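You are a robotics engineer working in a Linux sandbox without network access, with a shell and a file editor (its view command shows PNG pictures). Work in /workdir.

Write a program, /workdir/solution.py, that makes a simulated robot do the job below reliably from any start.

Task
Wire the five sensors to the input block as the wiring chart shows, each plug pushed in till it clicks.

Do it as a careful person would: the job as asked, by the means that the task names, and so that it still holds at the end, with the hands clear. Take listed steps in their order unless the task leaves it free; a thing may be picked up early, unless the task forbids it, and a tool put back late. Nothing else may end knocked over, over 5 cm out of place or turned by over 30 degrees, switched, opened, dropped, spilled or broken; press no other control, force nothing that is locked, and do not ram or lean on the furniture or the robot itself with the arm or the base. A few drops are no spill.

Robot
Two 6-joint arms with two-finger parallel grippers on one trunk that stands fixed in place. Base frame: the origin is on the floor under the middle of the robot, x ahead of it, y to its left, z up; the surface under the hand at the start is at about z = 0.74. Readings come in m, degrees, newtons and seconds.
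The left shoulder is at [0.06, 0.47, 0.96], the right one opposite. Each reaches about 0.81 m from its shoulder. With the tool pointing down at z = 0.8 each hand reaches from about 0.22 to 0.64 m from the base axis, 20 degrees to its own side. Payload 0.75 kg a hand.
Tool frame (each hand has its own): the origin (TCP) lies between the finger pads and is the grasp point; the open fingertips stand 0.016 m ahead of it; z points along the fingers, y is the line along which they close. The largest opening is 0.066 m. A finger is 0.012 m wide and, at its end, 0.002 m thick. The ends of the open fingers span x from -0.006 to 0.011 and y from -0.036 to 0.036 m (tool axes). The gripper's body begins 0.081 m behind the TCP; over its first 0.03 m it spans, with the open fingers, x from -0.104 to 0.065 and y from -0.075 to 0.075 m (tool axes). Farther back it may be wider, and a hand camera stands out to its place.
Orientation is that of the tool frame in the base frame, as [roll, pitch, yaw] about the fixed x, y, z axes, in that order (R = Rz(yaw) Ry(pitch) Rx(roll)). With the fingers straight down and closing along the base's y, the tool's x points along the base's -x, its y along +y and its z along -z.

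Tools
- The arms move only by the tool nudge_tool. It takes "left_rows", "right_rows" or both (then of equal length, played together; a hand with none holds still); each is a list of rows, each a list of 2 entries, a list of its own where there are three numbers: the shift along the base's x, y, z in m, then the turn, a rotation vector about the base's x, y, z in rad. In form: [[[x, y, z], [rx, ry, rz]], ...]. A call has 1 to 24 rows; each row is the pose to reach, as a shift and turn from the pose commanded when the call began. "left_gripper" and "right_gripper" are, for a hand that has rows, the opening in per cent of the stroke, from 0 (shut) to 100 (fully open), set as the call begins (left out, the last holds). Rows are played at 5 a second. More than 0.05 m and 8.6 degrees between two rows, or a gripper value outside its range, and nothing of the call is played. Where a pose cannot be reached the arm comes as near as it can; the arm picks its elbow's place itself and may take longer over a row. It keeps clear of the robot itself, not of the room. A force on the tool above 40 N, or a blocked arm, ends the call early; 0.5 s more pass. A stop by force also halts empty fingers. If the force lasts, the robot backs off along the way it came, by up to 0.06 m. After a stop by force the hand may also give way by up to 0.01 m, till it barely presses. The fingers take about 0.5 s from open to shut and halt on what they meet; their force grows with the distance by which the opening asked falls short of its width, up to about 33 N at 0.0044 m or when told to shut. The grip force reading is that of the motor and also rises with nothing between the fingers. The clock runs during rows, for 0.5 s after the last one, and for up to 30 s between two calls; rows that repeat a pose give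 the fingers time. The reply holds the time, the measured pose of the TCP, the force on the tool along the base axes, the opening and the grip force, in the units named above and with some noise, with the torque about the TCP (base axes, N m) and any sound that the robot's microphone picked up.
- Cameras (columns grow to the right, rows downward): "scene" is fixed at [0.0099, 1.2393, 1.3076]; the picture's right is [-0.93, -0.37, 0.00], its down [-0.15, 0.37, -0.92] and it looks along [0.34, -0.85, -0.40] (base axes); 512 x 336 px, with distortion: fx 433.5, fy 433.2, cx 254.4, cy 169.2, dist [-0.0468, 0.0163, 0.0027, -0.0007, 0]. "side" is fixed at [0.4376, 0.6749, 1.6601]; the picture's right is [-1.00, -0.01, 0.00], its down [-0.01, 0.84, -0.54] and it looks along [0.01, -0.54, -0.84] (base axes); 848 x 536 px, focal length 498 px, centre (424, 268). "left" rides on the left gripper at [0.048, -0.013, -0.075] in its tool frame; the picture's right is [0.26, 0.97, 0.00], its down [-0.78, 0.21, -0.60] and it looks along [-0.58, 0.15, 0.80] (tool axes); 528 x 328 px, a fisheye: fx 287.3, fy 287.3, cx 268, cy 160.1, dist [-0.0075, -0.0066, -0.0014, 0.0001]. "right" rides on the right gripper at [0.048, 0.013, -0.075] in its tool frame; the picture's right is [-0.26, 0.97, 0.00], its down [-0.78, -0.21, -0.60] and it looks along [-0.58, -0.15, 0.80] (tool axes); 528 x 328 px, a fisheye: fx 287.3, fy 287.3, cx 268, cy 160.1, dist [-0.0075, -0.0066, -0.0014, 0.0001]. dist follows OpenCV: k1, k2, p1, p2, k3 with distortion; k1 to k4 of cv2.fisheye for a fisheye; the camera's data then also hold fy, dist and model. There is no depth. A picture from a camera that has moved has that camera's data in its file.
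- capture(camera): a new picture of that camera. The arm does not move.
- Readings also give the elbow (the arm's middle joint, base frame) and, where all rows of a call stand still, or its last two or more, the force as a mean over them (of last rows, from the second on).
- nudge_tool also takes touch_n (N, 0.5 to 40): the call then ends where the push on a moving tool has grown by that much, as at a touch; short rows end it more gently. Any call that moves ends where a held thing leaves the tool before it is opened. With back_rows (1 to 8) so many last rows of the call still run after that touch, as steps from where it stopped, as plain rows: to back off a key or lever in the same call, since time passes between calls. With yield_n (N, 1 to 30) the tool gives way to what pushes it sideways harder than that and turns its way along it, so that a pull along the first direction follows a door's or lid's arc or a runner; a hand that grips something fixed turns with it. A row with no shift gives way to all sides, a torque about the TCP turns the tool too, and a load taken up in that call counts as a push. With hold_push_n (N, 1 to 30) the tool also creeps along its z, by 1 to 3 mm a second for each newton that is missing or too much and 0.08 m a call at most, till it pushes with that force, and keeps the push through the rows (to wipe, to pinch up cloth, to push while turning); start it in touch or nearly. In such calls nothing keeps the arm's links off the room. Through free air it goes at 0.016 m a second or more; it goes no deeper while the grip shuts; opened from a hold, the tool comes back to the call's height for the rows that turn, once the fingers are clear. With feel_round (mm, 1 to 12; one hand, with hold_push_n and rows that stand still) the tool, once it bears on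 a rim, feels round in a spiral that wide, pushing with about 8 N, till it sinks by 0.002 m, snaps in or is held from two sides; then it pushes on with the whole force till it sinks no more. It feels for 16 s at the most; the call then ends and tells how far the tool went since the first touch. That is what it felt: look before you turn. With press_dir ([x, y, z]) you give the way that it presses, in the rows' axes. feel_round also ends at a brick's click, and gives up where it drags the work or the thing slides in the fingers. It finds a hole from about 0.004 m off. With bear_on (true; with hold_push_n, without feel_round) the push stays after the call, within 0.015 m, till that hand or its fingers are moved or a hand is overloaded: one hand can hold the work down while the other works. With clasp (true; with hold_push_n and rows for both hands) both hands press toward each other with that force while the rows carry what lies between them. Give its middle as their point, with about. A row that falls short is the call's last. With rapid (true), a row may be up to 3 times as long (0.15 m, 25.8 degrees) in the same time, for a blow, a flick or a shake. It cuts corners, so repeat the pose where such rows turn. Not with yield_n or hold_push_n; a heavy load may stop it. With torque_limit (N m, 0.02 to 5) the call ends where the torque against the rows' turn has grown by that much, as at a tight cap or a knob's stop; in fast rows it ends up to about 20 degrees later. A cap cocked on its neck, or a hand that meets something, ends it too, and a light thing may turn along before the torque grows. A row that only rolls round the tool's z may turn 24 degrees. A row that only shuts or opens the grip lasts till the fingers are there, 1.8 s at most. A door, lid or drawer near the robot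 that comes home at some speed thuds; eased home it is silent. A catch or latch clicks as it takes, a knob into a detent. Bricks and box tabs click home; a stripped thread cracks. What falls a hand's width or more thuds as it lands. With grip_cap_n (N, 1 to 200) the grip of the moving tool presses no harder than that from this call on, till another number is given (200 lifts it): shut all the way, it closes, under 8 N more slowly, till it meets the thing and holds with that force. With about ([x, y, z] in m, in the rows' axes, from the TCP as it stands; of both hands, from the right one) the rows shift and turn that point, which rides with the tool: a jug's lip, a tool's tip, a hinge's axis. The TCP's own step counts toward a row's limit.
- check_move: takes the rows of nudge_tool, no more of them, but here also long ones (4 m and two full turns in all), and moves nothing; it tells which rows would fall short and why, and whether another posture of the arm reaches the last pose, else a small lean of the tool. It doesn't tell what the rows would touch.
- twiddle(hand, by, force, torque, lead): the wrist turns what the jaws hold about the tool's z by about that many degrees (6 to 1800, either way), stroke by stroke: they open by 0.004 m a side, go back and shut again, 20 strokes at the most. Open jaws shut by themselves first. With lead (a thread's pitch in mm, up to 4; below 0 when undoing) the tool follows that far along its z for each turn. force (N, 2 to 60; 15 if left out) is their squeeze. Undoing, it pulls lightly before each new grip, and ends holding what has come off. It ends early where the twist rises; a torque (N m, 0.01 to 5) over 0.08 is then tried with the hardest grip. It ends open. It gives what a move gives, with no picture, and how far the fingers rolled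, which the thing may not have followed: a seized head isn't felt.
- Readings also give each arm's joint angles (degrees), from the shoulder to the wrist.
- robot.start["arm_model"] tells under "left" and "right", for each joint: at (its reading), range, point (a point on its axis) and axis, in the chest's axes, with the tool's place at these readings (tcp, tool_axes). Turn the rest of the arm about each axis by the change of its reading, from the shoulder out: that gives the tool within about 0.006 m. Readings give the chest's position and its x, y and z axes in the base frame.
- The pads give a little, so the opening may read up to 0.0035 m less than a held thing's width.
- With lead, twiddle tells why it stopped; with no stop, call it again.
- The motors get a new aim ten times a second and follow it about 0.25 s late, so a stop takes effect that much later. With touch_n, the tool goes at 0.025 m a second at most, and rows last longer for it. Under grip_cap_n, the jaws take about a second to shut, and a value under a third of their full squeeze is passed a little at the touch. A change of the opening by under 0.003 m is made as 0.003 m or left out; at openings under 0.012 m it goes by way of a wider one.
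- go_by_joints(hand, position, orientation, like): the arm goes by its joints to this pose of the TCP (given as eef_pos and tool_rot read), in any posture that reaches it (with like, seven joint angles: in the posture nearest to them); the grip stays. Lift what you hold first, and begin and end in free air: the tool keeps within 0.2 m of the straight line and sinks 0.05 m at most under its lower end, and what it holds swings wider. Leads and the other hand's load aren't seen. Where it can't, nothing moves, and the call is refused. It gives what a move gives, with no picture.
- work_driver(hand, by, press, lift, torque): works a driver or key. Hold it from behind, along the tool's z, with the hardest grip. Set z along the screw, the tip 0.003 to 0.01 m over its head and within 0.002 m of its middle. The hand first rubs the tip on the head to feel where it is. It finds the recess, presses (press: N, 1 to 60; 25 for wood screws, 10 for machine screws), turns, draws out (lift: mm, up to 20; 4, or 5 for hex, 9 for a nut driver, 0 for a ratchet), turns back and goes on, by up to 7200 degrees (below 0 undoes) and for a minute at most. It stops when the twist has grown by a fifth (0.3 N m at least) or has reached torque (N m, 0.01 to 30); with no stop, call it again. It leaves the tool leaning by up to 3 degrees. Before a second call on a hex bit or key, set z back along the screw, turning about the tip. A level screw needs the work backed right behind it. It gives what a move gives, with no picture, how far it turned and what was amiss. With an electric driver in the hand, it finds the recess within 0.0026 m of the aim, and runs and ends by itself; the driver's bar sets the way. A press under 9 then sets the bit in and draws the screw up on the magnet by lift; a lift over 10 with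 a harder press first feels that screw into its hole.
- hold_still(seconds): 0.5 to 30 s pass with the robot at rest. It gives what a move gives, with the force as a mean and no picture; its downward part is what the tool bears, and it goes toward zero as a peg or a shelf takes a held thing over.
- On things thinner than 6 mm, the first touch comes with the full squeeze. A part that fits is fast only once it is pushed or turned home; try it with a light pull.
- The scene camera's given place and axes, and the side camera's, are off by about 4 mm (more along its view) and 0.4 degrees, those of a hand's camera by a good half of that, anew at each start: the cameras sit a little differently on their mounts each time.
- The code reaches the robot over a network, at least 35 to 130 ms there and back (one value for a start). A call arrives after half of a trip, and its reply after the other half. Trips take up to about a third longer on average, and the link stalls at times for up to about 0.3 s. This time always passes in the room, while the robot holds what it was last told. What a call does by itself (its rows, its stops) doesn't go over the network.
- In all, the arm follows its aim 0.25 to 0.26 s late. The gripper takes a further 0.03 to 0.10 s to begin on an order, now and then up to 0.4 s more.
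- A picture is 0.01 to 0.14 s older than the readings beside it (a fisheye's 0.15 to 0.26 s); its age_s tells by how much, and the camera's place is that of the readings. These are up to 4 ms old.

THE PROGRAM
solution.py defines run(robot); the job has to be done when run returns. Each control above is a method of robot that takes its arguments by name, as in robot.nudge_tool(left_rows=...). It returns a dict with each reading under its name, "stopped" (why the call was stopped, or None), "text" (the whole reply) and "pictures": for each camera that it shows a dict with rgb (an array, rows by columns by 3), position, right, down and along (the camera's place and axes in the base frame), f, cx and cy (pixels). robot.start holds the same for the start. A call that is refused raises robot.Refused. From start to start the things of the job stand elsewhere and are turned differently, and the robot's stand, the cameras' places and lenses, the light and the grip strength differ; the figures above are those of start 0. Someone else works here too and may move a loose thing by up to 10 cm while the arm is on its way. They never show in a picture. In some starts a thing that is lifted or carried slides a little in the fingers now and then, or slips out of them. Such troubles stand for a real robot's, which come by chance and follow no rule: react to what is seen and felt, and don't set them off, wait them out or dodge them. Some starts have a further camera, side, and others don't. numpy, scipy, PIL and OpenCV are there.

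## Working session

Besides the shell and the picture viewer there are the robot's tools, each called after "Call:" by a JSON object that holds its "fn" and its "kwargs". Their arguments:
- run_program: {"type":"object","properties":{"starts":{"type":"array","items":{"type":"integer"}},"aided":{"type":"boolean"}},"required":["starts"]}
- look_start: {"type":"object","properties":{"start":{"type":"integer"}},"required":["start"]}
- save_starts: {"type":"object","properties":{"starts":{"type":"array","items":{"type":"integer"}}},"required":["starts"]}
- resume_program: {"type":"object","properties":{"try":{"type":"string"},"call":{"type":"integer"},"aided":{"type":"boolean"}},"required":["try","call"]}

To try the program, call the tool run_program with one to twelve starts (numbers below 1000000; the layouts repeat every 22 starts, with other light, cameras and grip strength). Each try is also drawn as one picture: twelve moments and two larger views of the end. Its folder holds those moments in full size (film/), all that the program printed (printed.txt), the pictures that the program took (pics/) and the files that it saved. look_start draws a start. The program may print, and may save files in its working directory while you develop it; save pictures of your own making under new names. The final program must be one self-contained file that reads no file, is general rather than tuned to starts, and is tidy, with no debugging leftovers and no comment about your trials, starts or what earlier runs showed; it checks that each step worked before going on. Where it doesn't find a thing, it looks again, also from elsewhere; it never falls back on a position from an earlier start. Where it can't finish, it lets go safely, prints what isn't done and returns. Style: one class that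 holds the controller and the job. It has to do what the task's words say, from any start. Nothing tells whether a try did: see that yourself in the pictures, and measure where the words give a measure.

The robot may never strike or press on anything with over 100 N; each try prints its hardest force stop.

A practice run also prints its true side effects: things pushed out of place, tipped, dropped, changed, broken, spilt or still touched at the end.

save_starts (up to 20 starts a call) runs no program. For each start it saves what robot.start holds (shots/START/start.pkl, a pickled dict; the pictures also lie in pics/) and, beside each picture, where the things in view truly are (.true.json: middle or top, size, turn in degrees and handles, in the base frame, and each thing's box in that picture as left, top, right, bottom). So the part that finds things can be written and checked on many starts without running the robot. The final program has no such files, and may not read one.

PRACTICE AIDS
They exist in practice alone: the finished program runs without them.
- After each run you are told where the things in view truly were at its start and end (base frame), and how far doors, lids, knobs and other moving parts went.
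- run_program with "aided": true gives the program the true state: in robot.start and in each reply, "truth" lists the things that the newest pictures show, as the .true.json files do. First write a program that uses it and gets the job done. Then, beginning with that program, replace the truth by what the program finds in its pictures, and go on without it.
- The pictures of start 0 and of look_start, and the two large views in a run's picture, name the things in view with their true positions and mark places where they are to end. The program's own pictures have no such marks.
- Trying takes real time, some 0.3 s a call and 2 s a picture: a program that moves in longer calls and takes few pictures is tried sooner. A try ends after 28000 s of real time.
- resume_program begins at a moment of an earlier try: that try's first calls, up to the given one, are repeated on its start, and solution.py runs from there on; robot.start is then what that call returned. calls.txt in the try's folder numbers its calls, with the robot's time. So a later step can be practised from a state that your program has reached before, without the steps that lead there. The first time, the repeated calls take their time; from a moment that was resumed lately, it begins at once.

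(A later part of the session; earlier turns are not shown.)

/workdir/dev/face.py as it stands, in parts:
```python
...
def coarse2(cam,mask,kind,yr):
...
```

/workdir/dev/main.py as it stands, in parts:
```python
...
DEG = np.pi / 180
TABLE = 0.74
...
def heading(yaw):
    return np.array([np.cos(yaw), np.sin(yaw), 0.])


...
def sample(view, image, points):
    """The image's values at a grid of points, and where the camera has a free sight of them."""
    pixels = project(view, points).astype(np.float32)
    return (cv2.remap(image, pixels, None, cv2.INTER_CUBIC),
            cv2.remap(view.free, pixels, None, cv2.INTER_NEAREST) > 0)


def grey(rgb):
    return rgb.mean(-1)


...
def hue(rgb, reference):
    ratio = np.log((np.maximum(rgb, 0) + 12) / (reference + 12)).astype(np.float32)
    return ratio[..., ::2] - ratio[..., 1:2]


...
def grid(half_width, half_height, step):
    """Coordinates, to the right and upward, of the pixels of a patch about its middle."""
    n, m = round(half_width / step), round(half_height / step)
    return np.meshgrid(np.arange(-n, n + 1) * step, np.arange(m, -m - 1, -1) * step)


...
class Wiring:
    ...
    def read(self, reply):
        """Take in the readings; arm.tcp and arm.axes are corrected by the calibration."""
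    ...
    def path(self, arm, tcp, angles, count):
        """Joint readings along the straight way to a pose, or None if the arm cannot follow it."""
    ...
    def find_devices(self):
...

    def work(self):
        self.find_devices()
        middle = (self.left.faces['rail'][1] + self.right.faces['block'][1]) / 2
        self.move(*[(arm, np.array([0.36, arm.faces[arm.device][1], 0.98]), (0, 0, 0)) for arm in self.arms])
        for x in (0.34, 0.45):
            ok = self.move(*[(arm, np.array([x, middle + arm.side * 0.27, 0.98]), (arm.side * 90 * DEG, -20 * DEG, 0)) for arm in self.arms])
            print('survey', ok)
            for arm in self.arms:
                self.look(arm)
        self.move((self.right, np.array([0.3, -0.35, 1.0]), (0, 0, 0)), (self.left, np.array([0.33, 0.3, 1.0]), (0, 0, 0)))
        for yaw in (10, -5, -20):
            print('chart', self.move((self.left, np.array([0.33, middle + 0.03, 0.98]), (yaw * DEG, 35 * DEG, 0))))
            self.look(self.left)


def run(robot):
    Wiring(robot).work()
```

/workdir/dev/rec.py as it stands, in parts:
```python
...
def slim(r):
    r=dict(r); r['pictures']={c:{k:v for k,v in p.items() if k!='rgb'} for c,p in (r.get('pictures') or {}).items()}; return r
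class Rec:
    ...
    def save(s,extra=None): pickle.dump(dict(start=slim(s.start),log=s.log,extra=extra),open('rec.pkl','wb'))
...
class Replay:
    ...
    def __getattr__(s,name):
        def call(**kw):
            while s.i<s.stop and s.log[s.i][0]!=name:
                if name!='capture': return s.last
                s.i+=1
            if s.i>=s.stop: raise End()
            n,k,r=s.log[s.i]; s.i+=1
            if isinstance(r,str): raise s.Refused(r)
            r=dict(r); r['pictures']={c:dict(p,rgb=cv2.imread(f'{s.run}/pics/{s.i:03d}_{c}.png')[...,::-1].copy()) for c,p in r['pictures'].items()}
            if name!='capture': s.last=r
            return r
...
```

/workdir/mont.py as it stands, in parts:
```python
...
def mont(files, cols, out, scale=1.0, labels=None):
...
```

View /workdir/v/a.png

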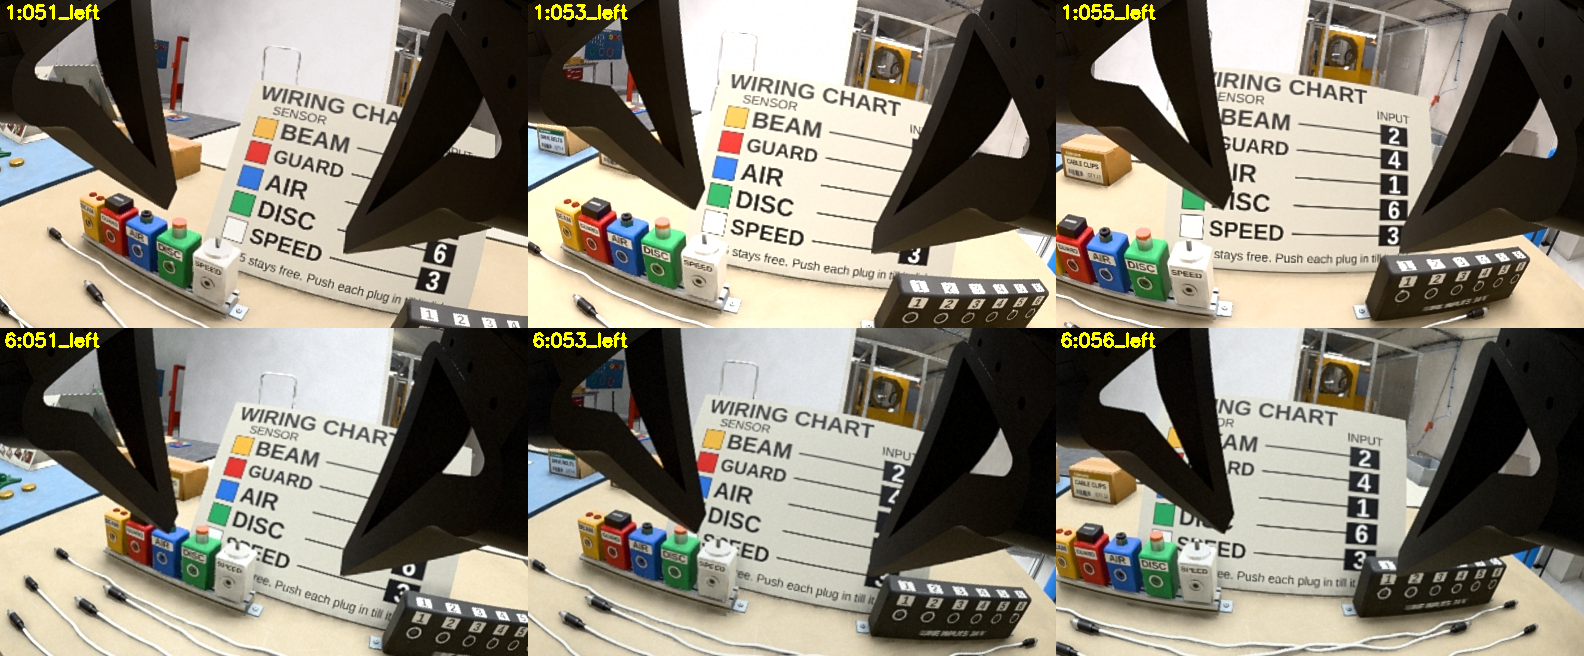

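```bash
cd /workdir; cat > dev/t7.py <<'E'
import sys; sys.path.insert(0,'dev')
import pickle,numpy as np,json,glob
from face import *; from cam import Cam
for i in range(22):
    out={}
    for kind,yr in (('rail',0.3),('block',-0.14)):
        best=(-1,)
        for j in (i,i+22):
            if j>39: continue
            d=pickle.load(open(f'shots/{j}/start.pkl','rb'))
            for cn in ('side',):
                if cn not in d['pictures']: continue
                c=Cam(d['pictures'][cn]); 
                if c.t[0]>0.55: continue
                b=coarse2(c,np.ones(c.rgb.shape[:2],np.uint8),kind,yr)
                m=b[1]; ray=m-c.t; m=c.t+ray*(SOCKZ-c.t[2])/ray[2]
                if b[0]>best[0]: best=(round(b[0],2),m[:2].round(3),round(np.degrees(b[2])))
        out[kind]=best
    P=[]
    for f in glob.glob(f'shots/{i}/pics/*.true.json'):
        t=json.load(open(f)); t=t if isinstance(t,list) else t.get('things',t)
        P+=[tuple(e['centre']) for e in t if e['name']=='sensor plug']
    P=np.array(list(set(P)))
    print(i,out,len(P),P.mean(0)[:2].round(3),P[:,0].min(),P[:,0].max())
E
python dev/t7.py
```

```text
0 {'rail': (0.62, array([0.573, 0.331]), 0), 'block': (0.4, array([ 0.565, -0.114]), 0)} 10 [0.419 0.092] 0.34 0.526
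1 {'rail': (0.77, array([0.466, 0.332]), 0), 'block': (0.64, array([ 0.466, -0.109]), 0)} 10 [0.325 0.14 ] 0.236 0.448
2 {'rail': (0.77, array([0.519, 0.344]), 0), 'block': (0.67, array([ 0.515, -0.102]), 0)} 10 [0.345 0.088] 0.278 0.404
3 {'rail': (0.77, array([0.573, 0.205]), 0), 'block': (0.61, array([ 0.571, -0.237]), 0)} 10 [ 0.42  -0.018] 0.339 0.532
4 {'rail': (0.79, array([0.51 , 0.283]), 0), 'block': (0.47, array([ 0.511, -0.195]), 0)} 10 [0.388 0.063] 0.297 0.476
5 {'rail': (0.89, array([0.479, 0.241]), 0), 'block': (0.63, array([ 0.482, -0.216]), 0)} 10 [0.349 0.011] 0.254 0.441
6 {'rail': (0.8, array([0.523, 0.291]), 0), 'block': (0.67, array([ 0.523, -0.153]), 0)} 10 [0.406 0.072] 0.309 0.498
7 {'rail': (0.72, array([0.516, 0.358]), 0), 'block': (0.58, array([ 0.515, -0.092]), 0)} 10 [0.409 0.096] 0.298 0.478
8 {'rail': (0.67, array([0.573, 0.291]), 0), 'block': (0.52, array([ 0.558, -0.155]), 0)} 10 [0.442 0.031] 0.367 0.529
9 {'rail': (0.78, array([0.464, 0.184]), 0), 'block': (0.63, array([ 0.462, -0.257]), 0)} 10 [ 0.334 -0.102] 0.219 0.488
10 {'rail': (0.68, array([0.522, 0.24 ]), 0), 'block': (0.51, array([ 0.444, -0.017]), 8)} 10 [ 0.394 -0.021] 0.317 0.477
11 {'rail': (0.8, array([0.572, 0.243]), 0), 'block': (0.63, array([ 0.57 , -0.201]), 0)} 10 [0.418 0.003] 0.343 0.527
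12 {'rail': (0.73, array([0.518, 0.34 ]), 0), 'block': (0.6, array([ 0.517, -0.103]), 0)} 10 [0.373 0.077] 0.315 0.457
13 {'rail': (0.87, array([0.516, 0.398]), 0), 'block': (0.6, array([ 0.518, -0.052]), 0)} 9 [0.392 0.17 ] 0.305 0.481
14 {'rail': (0.42, array([0.533, 0.107]), -12), 'block': (0.41, array([ 0.601, -0.107]), 4)} 10 [0.444 0.051] 0.335 0.539
15 {'rail': (0.77, array([0.528, 0.234]), 0), 'block': (0.63, array([ 0.528, -0.224]), 0)} 10 [ 0.393 -0.023] 0.302 0.48
16 {'rail': (0.7, array([0.515, 0.29 ]), 0), 'block': (0.64, array([ 0.513, -0.152]), 0)} 10 [0.393 0.064] 0.285 0.498
17 {'rail': (0.79, array([0.466, 0.283]), 0), 'block': (0.7, array([ 0.459, -0.158]), -4)} 10 [0.33  0.068] 0.247 0.436
18 {'rail': (0.81, array([0.564, 0.199]), 0), 'block': (0.55, array([ 0.563, -0.25 ]), 0)} 10 [ 0.455 -0.069] 0.334 0.551
19 {'rail': (0.45, array([0.601, 0.202]), -4), 'block': (0.37, array([ 0.554, -0.163]), 8)} 10 [0.438 0.03 ] 0.341 0.533
20 {'rail': (0.62, array([0.564, 0.329]), 0), 'block': (0.54, array([ 0.563, -0.114]), 0)} 10 [0.46  0.095] 0.374 0.532
21 {'rail': (0.69, array([0.617, 0.388]), 0), 'block': (0.48, array([0.457, 0.006]), 16)} 10 [0.506 0.159] 0.401 0.601
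```

```bash
cd /workdir; python - <<'E'
s=open('dev/main.py').read()
a=s.index("    def work(self):"); b=s.index("def run(robot)")
s=s[:a]+'''    def work(self):
        self.find_devices()
        middle = (self.left.faces['rail'][1] + self.right.faces['block'][1]) / 2
        front = self.left.faces['rail'][0]
        self.move(*[(arm, np.array([front - 0.2, arm.faces[arm.device][1], 0.98]), (0, 0, 0)) for arm in self.arms])
        for x in (front - 0.15, front - 0.07):
            ok = self.move(*[(arm, np.array([x, middle + arm.side * 0.29, 1.0]), (arm.side * 90 * DEG, -30 * DEG, 0)) for arm in self.arms])
            print('survey', ok)
            for arm in self.arms:
                self.look(arm)
        self.move((self.right, np.array([0.3, -0.35, 1.0]), (0, 0, 0)), (self.left, np.array([0.33, 0.3, 1.0]), (0, 0, 0)))
        for yaw in (10, -10, -30):
            print('chart', self.move((self.left, np.array([front - 0.2, middle + 0.03, 1.05]), (yaw * DEG, 22 * DEG, 0))))
            self.look(self.left)


'''+s[b:]
open('dev/main.py','w').write(s)
s=open('dev/rec.py').read()
s=s.replace("{c:{k:v for k,v in p.items() if k!='rgb'} for c,p in (r.get('pictures') or {}).items()}","{c:dict(p,rgb=cv2.imencode('.png',p['rgb'])[1]) for c,p in (r.get('pictures') or {}).items()}")
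s=s.replace("cv2.imread(f'{s.run}/pics/{s.i:03d}_{c}.png')[...,::-1].copy()","cv2.imdecode(p['rgb'],1)")
s+='''
def load(run):
    "recorded run -> dict with views (Records with rgb, free)"
    from types import SimpleNamespace as R
    if not run.startswith('runs'): run=sorted(glob.glob('runs/'+(run if '_' in run else '*_start'+run)))[-1]
    d=pickle.load(open(run+'/rec.pkl','rb')); d['run']=run; d['arms']={a['name']:R(**a) for a in d['extra']['arms']}; d['views']=[]
    for i,n,v in d['extra']['views']:
        r=d['log'][i-1][2]
        d['views'].append(R(call=i,arm=n,truth=r.get('truth'),rgb=cv2.imdecode(r['pictures'][n]['rgb'],1).astype(np.float32),free=d['arms'][n].free,**v))
    return d
'''
open('dev/rec.py','w').write(s)
E
cat > solution.py <<'E'
import sys; sys.path.insert(0,'/workdir/dev')
import main, rec, traceback, numpy as np
def run(robot):
    r=rec.Rec(robot); w=main.Wiring(r); views=[]; log=open('log.txt','w')
    main.print=lambda *a: print(f'[{len(r.log)}]',*a,file=log,flush=True)
    look=w.look
    def look2(arm,*a,**k):
        v=look(arm,*a,**k); views.append((len(r.log),arm.name,v)); return v
    w.look=look2
    move=w.move
    def move2(*g,**k):
        n=len(r.log); ok=move(*g,**k)
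        main.print('   move',len(r.log)-n,ok,[(a.name,p.round(3).tolist(),np.degrees(o).round().tolist(),((a.tcp-p)*1e3).round(1).tolist()) for a,p,o in g],w.reply['stopped'] or '',w.reply.get('heard','')); return ok
    w.move=move2
    try: w.work()
    except Exception: traceback.print_exc(file=sys.stdout)
    finally:
        r.save(dict(arms=[{k:v for k,v in vars(a).items() if k!='studied'} for a in w.arms],views=[(i,n,{k:x for k,x in vars(v).items() if k not in('rgb','free')}) for i,n,v in views]))
E
```

```text
(no output)
```

Call:
{"fn": "run_program", "kwargs": {"starts": [0,5,9,13,17,18,21,28], "aided": true}}

```text
start 0: the program ran to its end; ended at 56 s after 47 calls; force stops 0; side effects: none; picture: runs/009_start0/film.png
truly, at the start (base frame, m): sensor lead middle [0.353, 0.096, 0.744]; sensor plug middle [0.396, 0.426, 0.746], turned 170.0 degrees; sensor plug middle [0.34, -0.238, 0.746], turned -2.0 degrees; sensor lead middle [0.368, 0.173, 0.743]; sensor plug middle [0.346, 0.498, 0.747], turned -11.0 degrees; sensor plug middle [0.387, -0.158, 0.747], turned -176.0 degrees; sensor lead middle [0.484, 0.014, 0.743]; sensor plug middle [0.526, 0.346, 0.747], turned 175.0 degrees; sensor plug middle [0.429, -0.316, 0.747], turned 172.0 degrees; sensor lead middle [0.405, 0.098, 0.743]; sensor plug middle [0.411, 0.432, 0.747], turned 178.0 degrees; sensor plug middle [0.399, -0.237, 0.747], turned -3.0 degrees; sensor lead middle [0.453, 0.078, 0.744]; sensor plug middle [0.449, 0.412, 0.746], turned 2.0 degrees; sensor plug middle [0.51, -0.242, 0.747], turned -145.0 degrees
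truly, at the end (base frame, m): sensor lead middle [0.353, 0.096, 0.744]; sensor plug middle [0.396, 0.426, 0.746], turned 170.0 degrees; sensor plug middle [0.34, -0.238, 0.746], turned -2.0 degrees; sensor lead middle [0.368, 0.173, 0.743]; sensor plug middle [0.346, 0.498, 0.747], turned -11.0 degrees; sensor plug middle [0.387, -0.158, 0.747], turned -176.0 degrees; sensor lead middle [0.484, 0.014, 0.743]; sensor plug middle [0.526, 0.346, 0.747], turned 175.0 degrees; sensor plug middle [0.429, -0.316, 0.747], turned 172.0 degrees; sensor lead middle [0.405, 0.098, 0.743]; sensor plug middle [0.411, 0.432, 0.747], turned 178.0 degrees; sensor plug middle [0.399, -0.237, 0.747], turned -3.0 degrees; sensor lead middle [0.453, 0.078, 0.744]; sensor plug middle [0.449, 0.412, 0.746], turned 2.0 degrees; sensor plug middle [0.51, -0.242, 0.747], turned -145.0 degrees

start 5: the program ran to its end; ended at 56 s after 47 calls; force stops 0; side effects: none; picture: runs/009_start5/film.png
truly, at the start (base frame, m): sensor lead middle [0.314, -0.091, 0.744]; sensor plug middle [0.319, 0.239, 0.747], turned -178.0 degrees; sensor plug middle [0.352, -0.421, 0.746], turned 6.0 degrees; sensor lead middle [0.268, 0.062, 0.743]; sensor plug middle [0.254, 0.394, 0.747], turned -176.0 degrees; sensor plug middle [0.316, -0.264, 0.747], turned -165.0 degrees; sensor lead middle [0.306, -0.013, 0.743]; sensor plug middle [0.325, 0.319, 0.746], turned -1.0 degrees; sensor plug middle [0.286, -0.344, 0.746], turned -170.0 degrees; sensor lead middle [0.388, 0.07, 0.743]; sensor plug middle [0.358, 0.397, 0.747], turned -174.0 degrees; sensor plug middle [0.437, -0.254, 0.747], turned -8.0 degrees; sensor lead middle [0.42, 0.024, 0.744]; sensor plug middle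 [0.441, 0.357, 0.746], turned 176.0 degrees; sensor plug middle [0.401, -0.31, 0.746], turned -3.0 degrees; wiring chart middle [0.671, -0.004, 0.873], turned -78.0 degrees
truly, at the end (base frame, m): sensor lead middle [0.314, -0.091, 0.744]; sensor plug middle [0.319, 0.239, 0.747], turned -178.0 degrees; sensor plug middle [0.352, -0.421, 0.746], turned 6.0 degrees; sensor lead middle [0.268, 0.062, 0.743]; sensor plug middle [0.254, 0.394, 0.747], turned -176.0 degrees; sensor plug middle [0.316, -0.264, 0.747], turned -165.0 degrees; sensor lead middle [0.306, -0.013, 0.743]; sensor plug middle [0.325, 0.319, 0.746], turned -1.0 degrees; sensor plug middle [0.286, -0.344, 0.746], turned -170.0 degrees; sensor lead middle [0.388, 0.07, 0.743]; sensor plug middle [0.358, 0.397, 0.747], turned -174.0 degrees; sensor plug middle [0.437, -0.254, 0.747], turned -8.0 degrees; sensor lead middle [0.42, 0.024, 0.744]; sensor plug middle [0.441, 0.357, 0.746], turned 176.0 degrees; sensor plug middle [0.401, -0.31, 0.746], turned -3.0 degrees

start 9: the program ran to its end; ended at 58 s after 47 calls; force stops 0; side effects: none; picture: runs/009_start9/film.png
truly, at the start (base frame, m): sensor lead middle [0.244, -0.056, 0.743]; sensor plug middle [0.267, 0.273, 0.747], turned -180.0 degrees; sensor plug middle [0.242, -0.388, 0.747], turned -177.0 degrees; sensor lead middle [0.286, -0.122, 0.744]; sensor plug middle [0.219, 0.203, 0.747], turned 22.0 degrees; sensor plug middle [0.323, -0.454, 0.746], turned -172.0 degrees; sensor lead middle [0.362, -0.116, 0.743]; sensor plug middle [0.355, 0.219, 0.747], turned -176.0 degrees; sensor plug middle [0.368, -0.451, 0.747], turned -179.0 degrees; sensor lead middle [0.329, -0.017, 0.743]; sensor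 plug middle [0.336, 0.317, 0.747], turned -2.0 degrees; sensor plug middle [0.35, -0.349, 0.747], turned -166.0 degrees; sensor lead middle [0.439, -0.196, 0.743]; sensor plug middle [0.393, 0.136, 0.747], turned -172.0 degrees; sensor plug middle [0.488, -0.527, 0.747], turned -171.0 degrees; wiring chart middle [0.686, -0.148, 0.873], turned -74.0 degrees
truly, at the end (base frame, m): sensor lead middle [0.244, -0.056, 0.743]; sensor plug middle [0.267, 0.273, 0.747], turned -180.0 degrees; sensor plug middle [0.242, -0.388, 0.747], turned -177.0 degrees; sensor lead middle [0.286, -0.122, 0.744]; sensor plug middle [0.219, 0.203, 0.747], turned 22.0 degrees; sensor plug middle [0.323, -0.454, 0.746], turned -172.0 degrees; sensor lead middle [0.362, -0.116, 0.743]; sensor plug middle [0.355, 0.219, 0.747], turned -176.0 degrees; sensor plug middle [0.368, -0.451, 0.747], turned -179.0 degrees; sensor lead middle [0.329, -0.017, 0.743]; sensor plug middle [0.336, 0.317, 0.747], turned -2.0 degrees; sensor plug middle [0.35, -0.349, 0.747], turned -166.0 degrees; sensor lead middle [0.439, -0.196, 0.743]; sensor plug middle [0.393, 0.136, 0.747], turned -172.0 degrees; sensor plug middle [0.488, -0.527, 0.747], turned -171.0 degrees

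start 13: the program ran to its end; ended at 53 s after 47 calls; force stops 0; side effects: none; picture: runs/009_start13/film.png
truly, at the start (base frame, m): sensor lead middle [0.339, 0.066, 0.743]; sensor plug middle [0.305, 0.399, 0.747], turned 6.0 degrees; sensor plug middle [0.374, -0.267, 0.747], turned 3.0 degrees; sensor lead middle [0.37, 0.253, 0.743]; sensor plug middle [0.374, 0.587, 0.747], turned 180.0 degrees; sensor plug middle [0.391, -0.08, 0.747], turned -168.0 degrees; sensor lead middle [0.423, 0.099, 0.744]; sensor plug middle [0.375, 0.42, 0.747], turned -173.0 degrees; sensor lead middle [0.406, 0.18, 0.743]; sensor plug middle [0.41, 0.51, 0.746], turned 9.0 degrees; sensor plug middle [0.398, -0.153, 0.747], turned 177.0 degrees; sensor lead middle [0.461, 0.057, 0.743]; sensor plug middle [0.481, 0.387, 0.746], turned -3.0 degrees; sensor plug middle [0.42, -0.272, 0.746], turned 178.0 degrees; wiring chart middle [0.752, 0.088, 0.873], turned -91.0 degrees
truly, at the end (base frame, m): sensor lead middle [0.339, 0.066, 0.743]; sensor plug middle [0.305, 0.399, 0.747], turned 6.0 degrees; sensor plug middle [0.374, -0.267, 0.747], turned 3.0 degrees; sensor lead middle [0.37, 0.253, 0.743]; sensor plug middle [0.374, 0.587, 0.747], turned 180.0 degrees; sensor plug middle [0.391, -0.08, 0.747], turned -168.0 degrees; sensor lead middle [0.423, 0.099, 0.744]; sensor plug middle [0.375, 0.42, 0.747], turned -173.0 degrees; sensor lead middle [0.406, 0.18, 0.743]; sensor plug middle [0.41, 0.51, 0.746], turned 9.0 degrees; sensor plug middle [0.398, -0.153, 0.747], turned 177.0 degrees; sensor lead middle [0.461, 0.057, 0.743]; sensor plug middle [0.481, 0.387, 0.746], turned -3.0 degrees; sensor plug middle [0.42, -0.272, 0.746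], turned 178.0 degrees

start 17: the program ran to its end; ended at 55 s after 47 calls; force stops 0; side effects: none; picture: runs/009_start17/film.png
truly, at the start (base frame, m): sensor lead middle [0.248, 0.044, 0.743]; sensor plug middle [0.247, 0.379, 0.747], turned 0.0 degrees; sensor plug middle [0.249, -0.291, 0.747], turned -179.0 degrees; sensor lead middle [0.282, 0.121, 0.743]; sensor plug middle [0.289, 0.456, 0.747], turned 179.0 degrees; sensor plug middle [0.275, -0.214, 0.747], turned 179.0 degrees; sensor lead middle [0.337, -0.005, 0.743]; sensor plug middle [0.343, 0.329, 0.747], turned -178.0 degrees; sensor plug middle [0.331, -0.34, 0.747], turned 179.0 degrees; sensor lead middle [0.409, 0.152, 0.743]; sensor plug middle [0.436, 0.48, 0.746], turned -7.0 degrees; sensor plug middle [0.364, -0.168, 0.747], turned 159.0 degrees; sensor lead middle [0.401, 0.026, 0.745]; sensor plug middle [0.403, 0.356, 0.746], turned -8.0 degrees; sensor plug middle [0.368, -0.303, 0.746], turned 174.0 degrees; wiring chart middle [0.748, 0.056, 0.873], turned -109.0 degrees
truly, at the end (base frame, m): sensor lead middle [0.248, 0.044, 0.743]; sensor plug middle [0.247, 0.379, 0.747], turned 0.0 degrees; sensor plug middle [0.249, -0.291, 0.747], turned -179.0 degrees; sensor lead middle [0.282, 0.121, 0.743]; sensor plug middle [0.289, 0.456, 0.747], turned 179.0 degrees; sensor plug middle [0.275, -0.214, 0.747], turned 179.0 degrees; sensor lead middle [0.337, -0.005, 0.743]; sensor plug middle [0.343, 0.329, 0.747], turned -178.0 degrees; sensor plug middle [0.331, -0.34, 0.747], turned 179.0 degrees; sensor lead middle [0.409, 0.152, 0.743]; sensor plug middle [0.436, 0.48, 0.746], turned -7.0 degrees; sensor plug middle [0.364, -0.168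, 0.747], turned 159.0 degrees; sensor lead middle [0.401, 0.026, 0.745]; sensor plug middle [0.403, 0.356, 0.746], turned -8.0 degrees; sensor plug middle [0.368, -0.303, 0.746], turned 174.0 degrees

start 18: the program ran to its end; ended at 56 s after 47 calls; force stops 0; side effects: none; picture: runs/009_start18/film.png
truly, at the start (base frame, m): sensor lead middle [0.4, -0.187, 0.743]; sensor plug middle [0.369, 0.146, 0.747], turned 5.0 degrees; sensor plug middle [0.431, -0.52, 0.747], turned -174.0 degrees; sensor lead middle [0.342, -0.064, 0.743]; sensor plug middle [0.334, 0.271, 0.747], turned -178.0 degrees; sensor plug middle [0.351, -0.398, 0.747], turned -178.0 degrees; sensor lead middle [0.523, 0.029, 0.743]; sensor plug middle [0.532, 0.362, 0.747], turned 175.0 degrees; sensor plug middle [0.522, -0.304, 0.747], turned -178.0 degrees; sensor lead middle [0.46, -0.06, 0.743]; sensor plug middle [0.463, 0.275, 0.747], turned -1.0 degrees; sensor plug middle [0.457, -0.395, 0.747], turned -180.0 degrees; sensor lead middle [0.537, -0.064, 0.744]; sensor plug middle [0.551, 0.269, 0.746], turned 178.0 degrees; sensor plug middle [0.537, -0.399, 0.746], turned 0.0 degrees
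truly, at the end (base frame, m): sensor lead middle [0.4, -0.187, 0.743]; sensor plug middle [0.369, 0.146, 0.747], turned 5.0 degrees; sensor plug middle [0.431, -0.52, 0.747], turned -174.0 degrees; sensor lead middle [0.342, -0.064, 0.743]; sensor plug middle [0.334, 0.271, 0.747], turned -178.0 degrees; sensor plug middle [0.351, -0.398, 0.747], turned -178.0 degrees; sensor lead middle [0.523, 0.029, 0.743]; sensor plug middle [0.532, 0.362, 0.747], turned 175.0 degrees; sensor plug middle [0.522, -0.304, 0.747], turned -178.0 degrees; sensor lead middle [0.46, -0.06, 0.743]; sensor plug middle [0.463, 0.275, 0.747], turned -1.0 degrees; sensor plug middle [0.457, -0.395, 0.747], turned -180.0 degrees; sensor lead middle [0.537, -0.064, 0.744]; sensor plug middle [0.551, 0.269, 0.746], turned 178.0 degrees; sensor plug middle [0.537, -0.399, 0.746], turned 0.0 degrees

start 21: the program ran to its end; ended at 52 s after 43 calls; force stops 0; side effects: none; picture: runs/009_start21/film.png
truly, at the start (base frame, m): sensor lead middle [0.419, 0.118, 0.743]; sensor plug middle [0.401, 0.452, 0.747], turned 3.0 degrees; sensor plug middle [0.436, -0.216, 0.747], turned -176.0 degrees; sensor lead middle [0.536, 0.233, 0.743]; sensor plug middle [0.488, 0.561, 0.746], turned -179.0 degrees; sensor plug middle [0.601, -0.095, 0.746], turned 8.0 degrees; sensor lead middle [0.486, 0.155, 0.743]; sensor plug middle [0.48, 0.49, 0.747], turned 0.0 degrees; sensor plug middle [0.49, -0.18, 0.747], turned -179.0 degrees; sensor lead middle [0.526, 0.193, 0.744]; sensor plug middle [0.521, 0.527, 0.746], turned -176.0 degrees; sensor plug middle [0.521, -0.141, 0.746], turned -1.0 degrees; sensor lead middle [0.562, 0.098, 0.744]; sensor plug middle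 [0.582, 0.432, 0.746], turned 180.0 degrees; sensor plug middle [0.543, -0.236, 0.746], turned -3.0 degrees
truly, at the end (base frame, m): sensor lead middle [0.419, 0.118, 0.743]; sensor plug middle [0.401, 0.452, 0.747], turned 3.0 degrees; sensor plug middle [0.436, -0.216, 0.747], turned -176.0 degrees; sensor lead middle [0.536, 0.233, 0.743]; sensor plug middle [0.488, 0.561, 0.746], turned -179.0 degrees; sensor plug middle [0.601, -0.095, 0.746], turned 8.0 degrees; sensor lead middle [0.486, 0.155, 0.743]; sensor plug middle [0.48, 0.49, 0.747], turned 0.0 degrees; sensor plug middle [0.49, -0.18, 0.747], turned -179.0 degrees; sensor lead middle [0.526, 0.193, 0.744]; sensor plug middle [0.521, 0.527, 0.746], turned -176.0 degrees; sensor plug middle [0.521, -0.141, 0.746], turned -1.0 degrees; sensor lead middle [0.562, 0.098, 0.744]; sensor plug middle [0.582, 0.432, 0.746], turned 180.0 degrees; sensor plug middle [0.543, -0.236, 0.746], turned -3.0 degrees

start 28: the program ran to its end; ended at 54 s after 47 calls; force stops 0; side effects: none; picture: runs/009_start28/film.png
truly, at the start (base frame, m): sensor lead middle [0.31, 0.066, 0.743]; sensor plug middle [0.309, 0.4, 0.747], turned 0.0 degrees; sensor plug middle [0.311, -0.269, 0.747], turned -179.0 degrees; sensor lead middle [0.368, 0.121, 0.743]; sensor plug middle [0.372, 0.455, 0.747], turned 180.0 degrees; sensor plug middle [0.365, -0.214, 0.747], turned 180.0 degrees; sensor lead middle [0.415, 0.014, 0.743]; sensor plug middle [0.403, 0.348, 0.747], turned -174.0 degrees; sensor plug middle [0.425, -0.321, 0.747], turned -178.0 degrees; sensor lead middle [0.464, 0.156, 0.743]; sensor plug middle [0.46, 0.49, 0.746], turned 0.0 degrees; sensor plug middle [0.47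, -0.179, 0.746], turned -173.0 degrees; sensor lead middle [0.467, 0.004, 0.744]; sensor plug middle [0.45, 0.336, 0.746], turned 0.0 degrees; sensor plug middle [0.498, -0.329, 0.746], turned -177.0 degrees; wiring chart middle [0.665, 0.094, 0.873], turned -92.0 degrees
truly, at the end (base frame, m): sensor lead middle [0.31, 0.066, 0.743]; sensor plug middle [0.309, 0.4, 0.747], turned 0.0 degrees; sensor plug middle [0.311, -0.269, 0.747], turned -179.0 degrees; sensor lead middle [0.368, 0.121, 0.743]; sensor plug middle [0.372, 0.455, 0.747], turned 180.0 degrees; sensor plug middle [0.365, -0.214, 0.747], turned 180.0 degrees; sensor lead middle [0.415, 0.014, 0.743]; sensor plug middle [0.403, 0.348, 0.747], turned -174.0 degrees; sensor plug middle [0.425, -0.321, 0.747], turned -178.0 degrees; sensor lead middle [0.464, 0.156, 0.743]; sensor plug middle [0.46, 0.49, 0.746], turned 0.0 degrees; sensor plug middle [0.47, -0.179, 0.746], turned -173.0 degrees; sensor lead middle [0.467, 0.004, 0.744]; sensor plug middle [0.45, 0.336, 0.746], turned 0.0 degrees; sensor plug middle [0.498, -0.329, 0.746], turned -177.0 degrees; wiring chart middle [0.665, 0.094, 0.873], turned -92.0 degrees
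```

```bash
cd /workdir; for r in runs/009*; do echo $r; grep -v move $r/log.txt | grep -E "unreach|False|\[9\]|\[31\]|\[33\]" | cut -c1-170; done
```

```text
runs/009_start0
[9] left [-0.0015 -0.0014 -0.0006] [(0.86, array([0.538, 0.356, 0.07 ])), (0.71, array([0.532, 0.355, 0.07 ]))]
[9] right [-0.0036  0.0013  0.0001] [(0.48, array([ 0.46, -0.02, -0.14])), (0.73, array([ 0.564, -0.108,  0.   ]))]
[31] left rail 4 0.24 [0.5744 0.353  0.0135] [-0.   -0.28  0.71 -2.29 -3.26 -2.41]
[33] right block 3 0.13 [ 0.5659 -0.103   0.0018] [ 0.    0.27 -0.05  0.21 -0.97  0.13]
runs/009_start13
[9] left [-0.0005  0.0013  0.0023] [(0.81, array([ 0.512,  0.389, -0.07 ])), (0.62, array([ 0.521,  0.387, -0.07 ]))]
[9] right [ 0.0031 -0.0003 -0.0012] [(0.5, array([ 0.465, -0.024, -0.349])), (0.56, array([ 0.536, -0.062,  0.   ]))]
[31] left rail 4 0.25 [0.5156 0.3952 0.005 ] [-0.   -0.12  0.64  0.05 -1.24  2.1 ]
[33] right block 5 0.19 [ 0.4985 -0.0432  0.0204] [-0.   -0.36  0.82  3.84  1.12 -3.62]
runs/009_start17
[9] left [ 0.0018 -0.003  -0.0008] [(0.8, array([0.474, 0.309, 0.   ])), (0.76, array([0.474, 0.304, 0.   ]))]
[9] right [ 0.0008  0.0012 -0.0049] [(0.48, array([ 0.453, -0.145,  0.14 ])), (0.52, array([ 0.458, -0.133, -0.07 ]))]
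[31] left rail 4 0.16 [ 0.4594  0.2893 -0.0176] [ 0.    0.1   0.18  2.24  0.64 -3.19]
[33] right block 4 0.15 [ 0.4533 -0.1588 -0.0067] [-0.    0.48 -0.26 -1.32  3.86 -0.64]
runs/009_start18
[9] left [-0.0058  0.0018  0.0029] [(0.63, array([ 0.568,  0.193, -0.07 ])), (0.88, array([ 0.581,  0.185, -0.07 ]))]
[9] right [ 0.0014 -0.0013  0.0012] [(0.73, array([ 0.564, -0.252,  0.   ])), (0.5, array([ 0.559, -0.251,  0.   ]))]
[31] left rail 4 0.2 [ 0.5595  0.1865 -0.0175] [ 0.   -0.05  0.13  2.45  0.6   1.92]
[33] right block 3 0.18 [ 0.5618 -0.2577 -0.0016] [-0.    0.33 -0.37 -0.43  1.12  0.09]
runs/009_start21
[9] left [ 0.0025 -0.0021  0.    ] [(0.85, array([0.622, 0.399, 0.   ])), (0.74, array([0.629, 0.4  , 0.   ]))]
[9] right [ 0.0011  0.0001 -0.0011] [(0.56, array([ 0.46 , -0.032, -0.349])), (0.61, array([ 0.628, -0.05 ,  0.07 ]))]
[19] unreachable right (0, 0.16, 0.1, -30, 8)
[29] unreachable right (-0.06, 0.075, 0.04, 0, 10)
[31] survey True
runs/009_start28
[9] left [0.0012 0.0016 0.0013] [(0.86, array([0.514, 0.292, 0.14 ])), (0.75, array([0.491, 0.287, 0.14 ]))]
[9] right [ 0.0003  0.0011 -0.0021] [(0.51, array([ 0.532, -0.158,  0.   ])), (0.66, array([ 0.534, -0.162,  0.   ]))]
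[31] left rail 4 0.19 [0.5154 0.3065 0.0274] [-0.    0.32 -0.22 -3.69  1.17 -3.13]
[33] right block 4 0.16 [ 0.5054 -0.1446  0.0192] [-0.    0.34 -0.28  3.1   1.02 -1.66]
runs/009_start5
[9] left [-0.0022  0.0001  0.0035] [(0.67, array([0.452, 0.26 , 0.   ])), (0.75, array([ 0.458,  0.259, -0.07 ]))]
[9] right [-0.0008  0.002   0.0008] [(0.49, array([ 0.464, -0.216, -0.07 ])), (0.52, array([ 0.443, -0.209, -0.209]))]
[31] left rail 4 0.24 [ 0.4741  0.2431 -0.0044] [-0.   -0.13  0.46  0.69 -3.5  -0.08]
[33] right block 4 0.19 [ 0.4676 -0.2042  0.0029] [-0.    0.67 -0.72  0.47 -0.51 -3.49]
runs/009_start9
[9] left [0.0027 0.0018 0.0016] [(0.49, array([ 0.457,  0.187, -0.07 ])), (0.79, array([ 0.464,  0.188, -0.07 ]))]
[9] right [-0.001   0.0007 -0.0025] [(0.54, array([ 0.474, -0.251,  0.   ])), (0.47, array([ 0.451, -0.241, -0.209]))]
[31] left rail 4 0.15 [ 0.4639  0.1953 -0.0006] [0.   0.05 0.12 0.03 0.1  3.37]
[33] right block 4 0.18 [ 0.4563 -0.2534  0.0107] [ 0.    0.26 -0.    1.14  1.66 -0.16]
```

```bash
cd /workdir; cat > dev/t8.py <<'E'
import sys; sys.path.insert(0,'dev'); sys.path.insert(0,'.')
from main import *; import rec; from mont import mont
ims=[]
for st,c,yaw in (('13',(0.752,0.088),-91),('17',(0.748,0.056),-109),('9',(0.686,-0.148),-74),('28',(0.665,0.094),-92)):
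    d=rec.load(st); V=d['views'][-3:]
    a=(yaw+90)*DEG; lean=20*DEG
    u,v=grid(0.24,0.16,0.001); v=v+0.14
    P=np.array([*c,TABLE])+heading(a)*(-0.0965+v*np.sin(lean))[...,None]-heading(a+np.pi/2)*u[...,None]+np.array([0,0,1])*(v*np.cos(lean))[...,None]
    S=[sample(x,x.rgb,P) for x in V]; W=sum(s[1].astype(float) for s in S)
    im=sum(s[0]*s[1][...,None] for s in S)/np.maximum(W,1)[...,None]; im=np.clip(im,0,255).astype(np.uint8)[...,::-1].copy()
    for k in range(0,481,40): cv2.line(im,(k,0),(k,6),(0,0,255),1)
    for k in range(20,321,40): cv2.line(im,(0,k),(6,k),(0,0,255),1)
    ims.append(im)
mont(ims,2,'v/a.png',1.5)
E
python dev/t8.py
```

```text
(no output)
```

View /workdir/v/a.png

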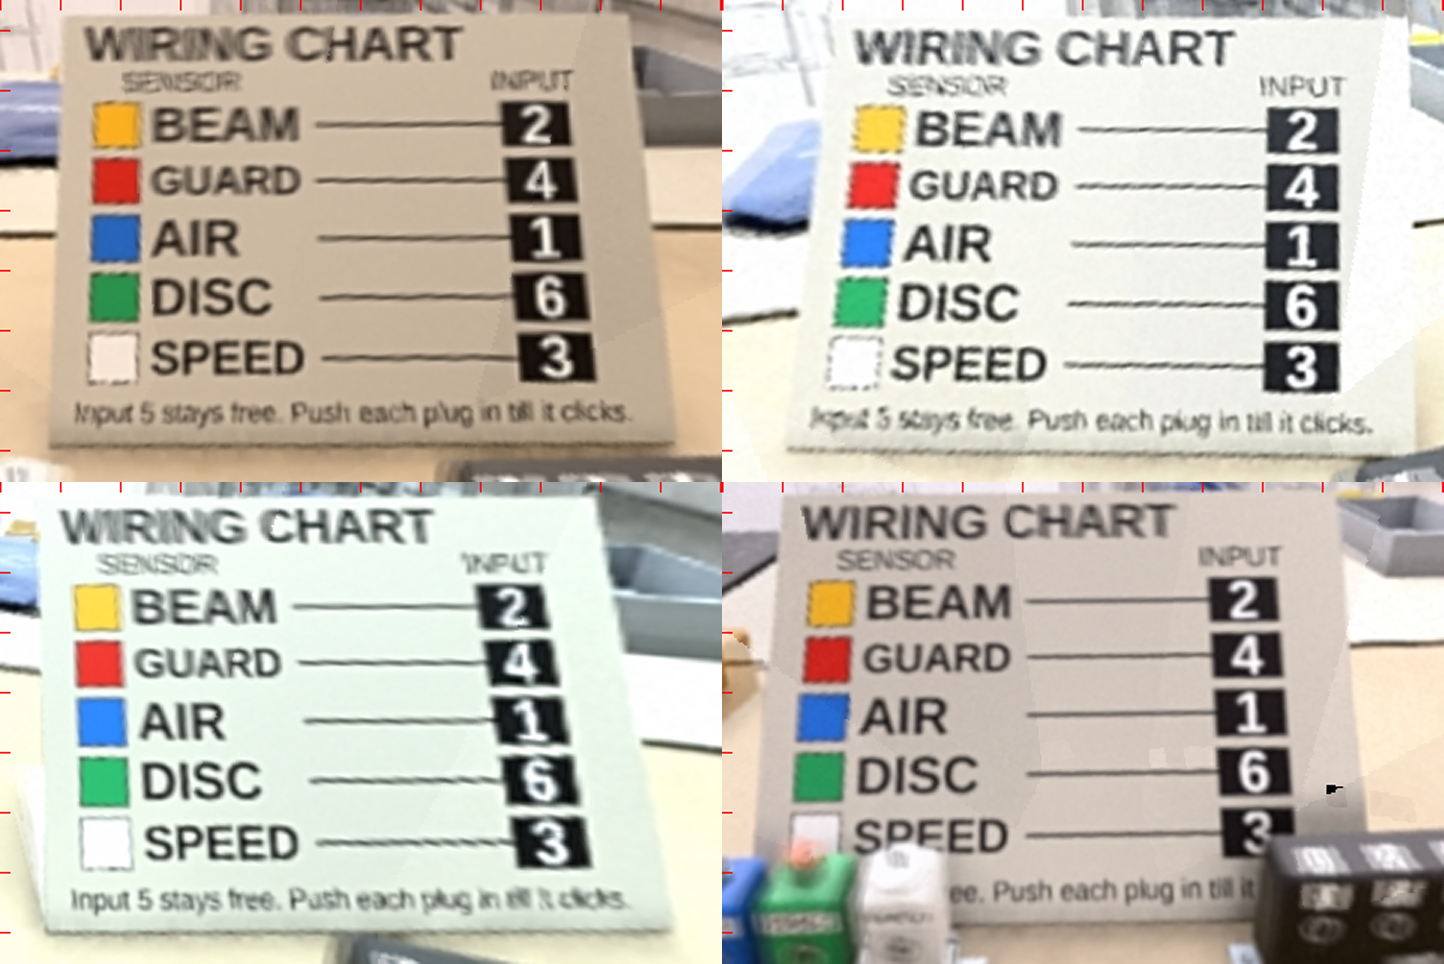

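```bash
cd /workdir; cat > dev/t8.py <<'E'
import sys; sys.path.insert(0,'dev'); sys.path.insert(0,'.')
from main import *; import rec; from mont import mont
for st,c,yaw in (('13',(0.752,0.088),-91),('17',(0.748,0.056),-109),('9',(0.686,-0.148),-74)):
  d=rec.load(st); V=d['views'][-3:]
  for lean in (27*DEG,30*DEG):
    a=(yaw+90)*DEG
    u,v=grid(0.24,0.17,0.0005); v=v+0.15
    P=np.array([*c,TABLE])+heading(a)*(-0.0965+v*np.sin(lean))[...,None]-heading(a+np.pi/2)*u[...,None]+np.array([0,0,1])*(v*np.cos(lean))[...,None]
    S=[sample(x,x.rgb,P) for x in V]; W=sum(s[1].astype(float) for s in S)
    im=sum(s[0]*s[1][...,None] for s in S)/np.maximum(W,1)[...,None]
    ref=np.median(im[200:500,400:600].reshape(-1,3),0)
    for m in ((grey(im)<0.55*ref.mean()),np.abs(hue(im,ref)).max(-1)>0.4):
        m=cv2.morphologyEx(m.astype(np.uint8),cv2.MORPH_OPEN,np.ones((7,7)))
        n,l,s,ce=cv2.connectedComponentsWithStats(m)
        print(st,round(lean/DEG),[(round((u[0,0]+(x+w/2)*.0005)*1e3),round((v[0,0]-(y+h/2)*.0005)*1e3,1),w/2,h/2) for x,y,w,h,A in s[1:].tolist() if 55<h<80 and 55<w<120 and A>0.6*w*h])
E
python dev/t8.py | sed 's/np.float64//g'
```

```text
13 27 [(120, (180.8), 28.0, 32.5), (-165, (180.2), 32.5, 31.5), (-165, (100.5), 33.0, 32.0), (123, (60.5), 29.0, 33.0)]
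13 27 [(-165, (219.5), 32.5, 32.0), (-165, (180.0), 33.0, 32.0), (-165, (140.2), 31.5, 30.5), (-165, (100.2), 32.0, 31.5)]
13 30 [(124, (182.0), 28.0, 33.0), (-166, (181.2), 33.0, 32.5), (-166, (100.2), 33.5, 32.5), (124, (60.3), 28.5, 33.5)]
13 30 [(-167, (221.8), 33.5, 33.5), (-166, (181.2), 33.5, 32.5), (-166, (140.8), 32.0, 31.5), (-166, (100.2), 32.5, 31.5)]
17 27 [(-151, (177.8), 32.5, 31.5), (-154, (97.8), 33.5, 32.5), (134, (54.3), 29.0, 33.5)]
17 27 [(-150, (217.0), 33.0, 32.0), (-151, (177.8), 33.5, 32.5), (-153, (137.8), 31.5, 30.5), (-154, (97.5), 33.5, 32.0)]
17 30 [(136, (218.5), 28.0, 33.0), (-156, (178.8), 33.0, 32.5), (-157, (97.5), 33.0, 33.0), (134, (54.0), 29.0, 34.0)]
17 30 [(-156, (219.5), 33.0, 33.0), (-156, (178.8), 34.0, 33.5), (-157, (138.0), 31.5, 31.0), (-157, (97.2), 33.0, 32.5)]
9 27 [(215, (291.5), 52.0, 33.0), (214, (244.5), 30.5, 33.0), (116, (178.5), 28.5, 32.0), (-169, (178.2), 32.0, 31.5), (-168, (97.8), 32.5, 32.5), (122, (57.8), 28.0, 33.5)]
9 27 [(-169, (217.8), 32.0, 31.5), (-169, (178.5), 32.5, 32.0), (-168, (138.0), 31.5, 31.0), (-168, (97.8), 32.5, 32.5)]
9 30 [(223, (297.5), 35.0, 31.0), (125, (179.0), 28.5, 33.0), (-167, (179.0), 33.0, 32.0), (-167, (97.2), 33.5, 32.5), (124, (57.3), 28.5, 33.5)]
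9 30 [(-167, (219.8), 33.0, 32.5), (-167, (178.8), 33.5, 32.5), (-167, (137.8), 32.5, 31.5), (-166, (97.2), 33.0, 32.5)]
```

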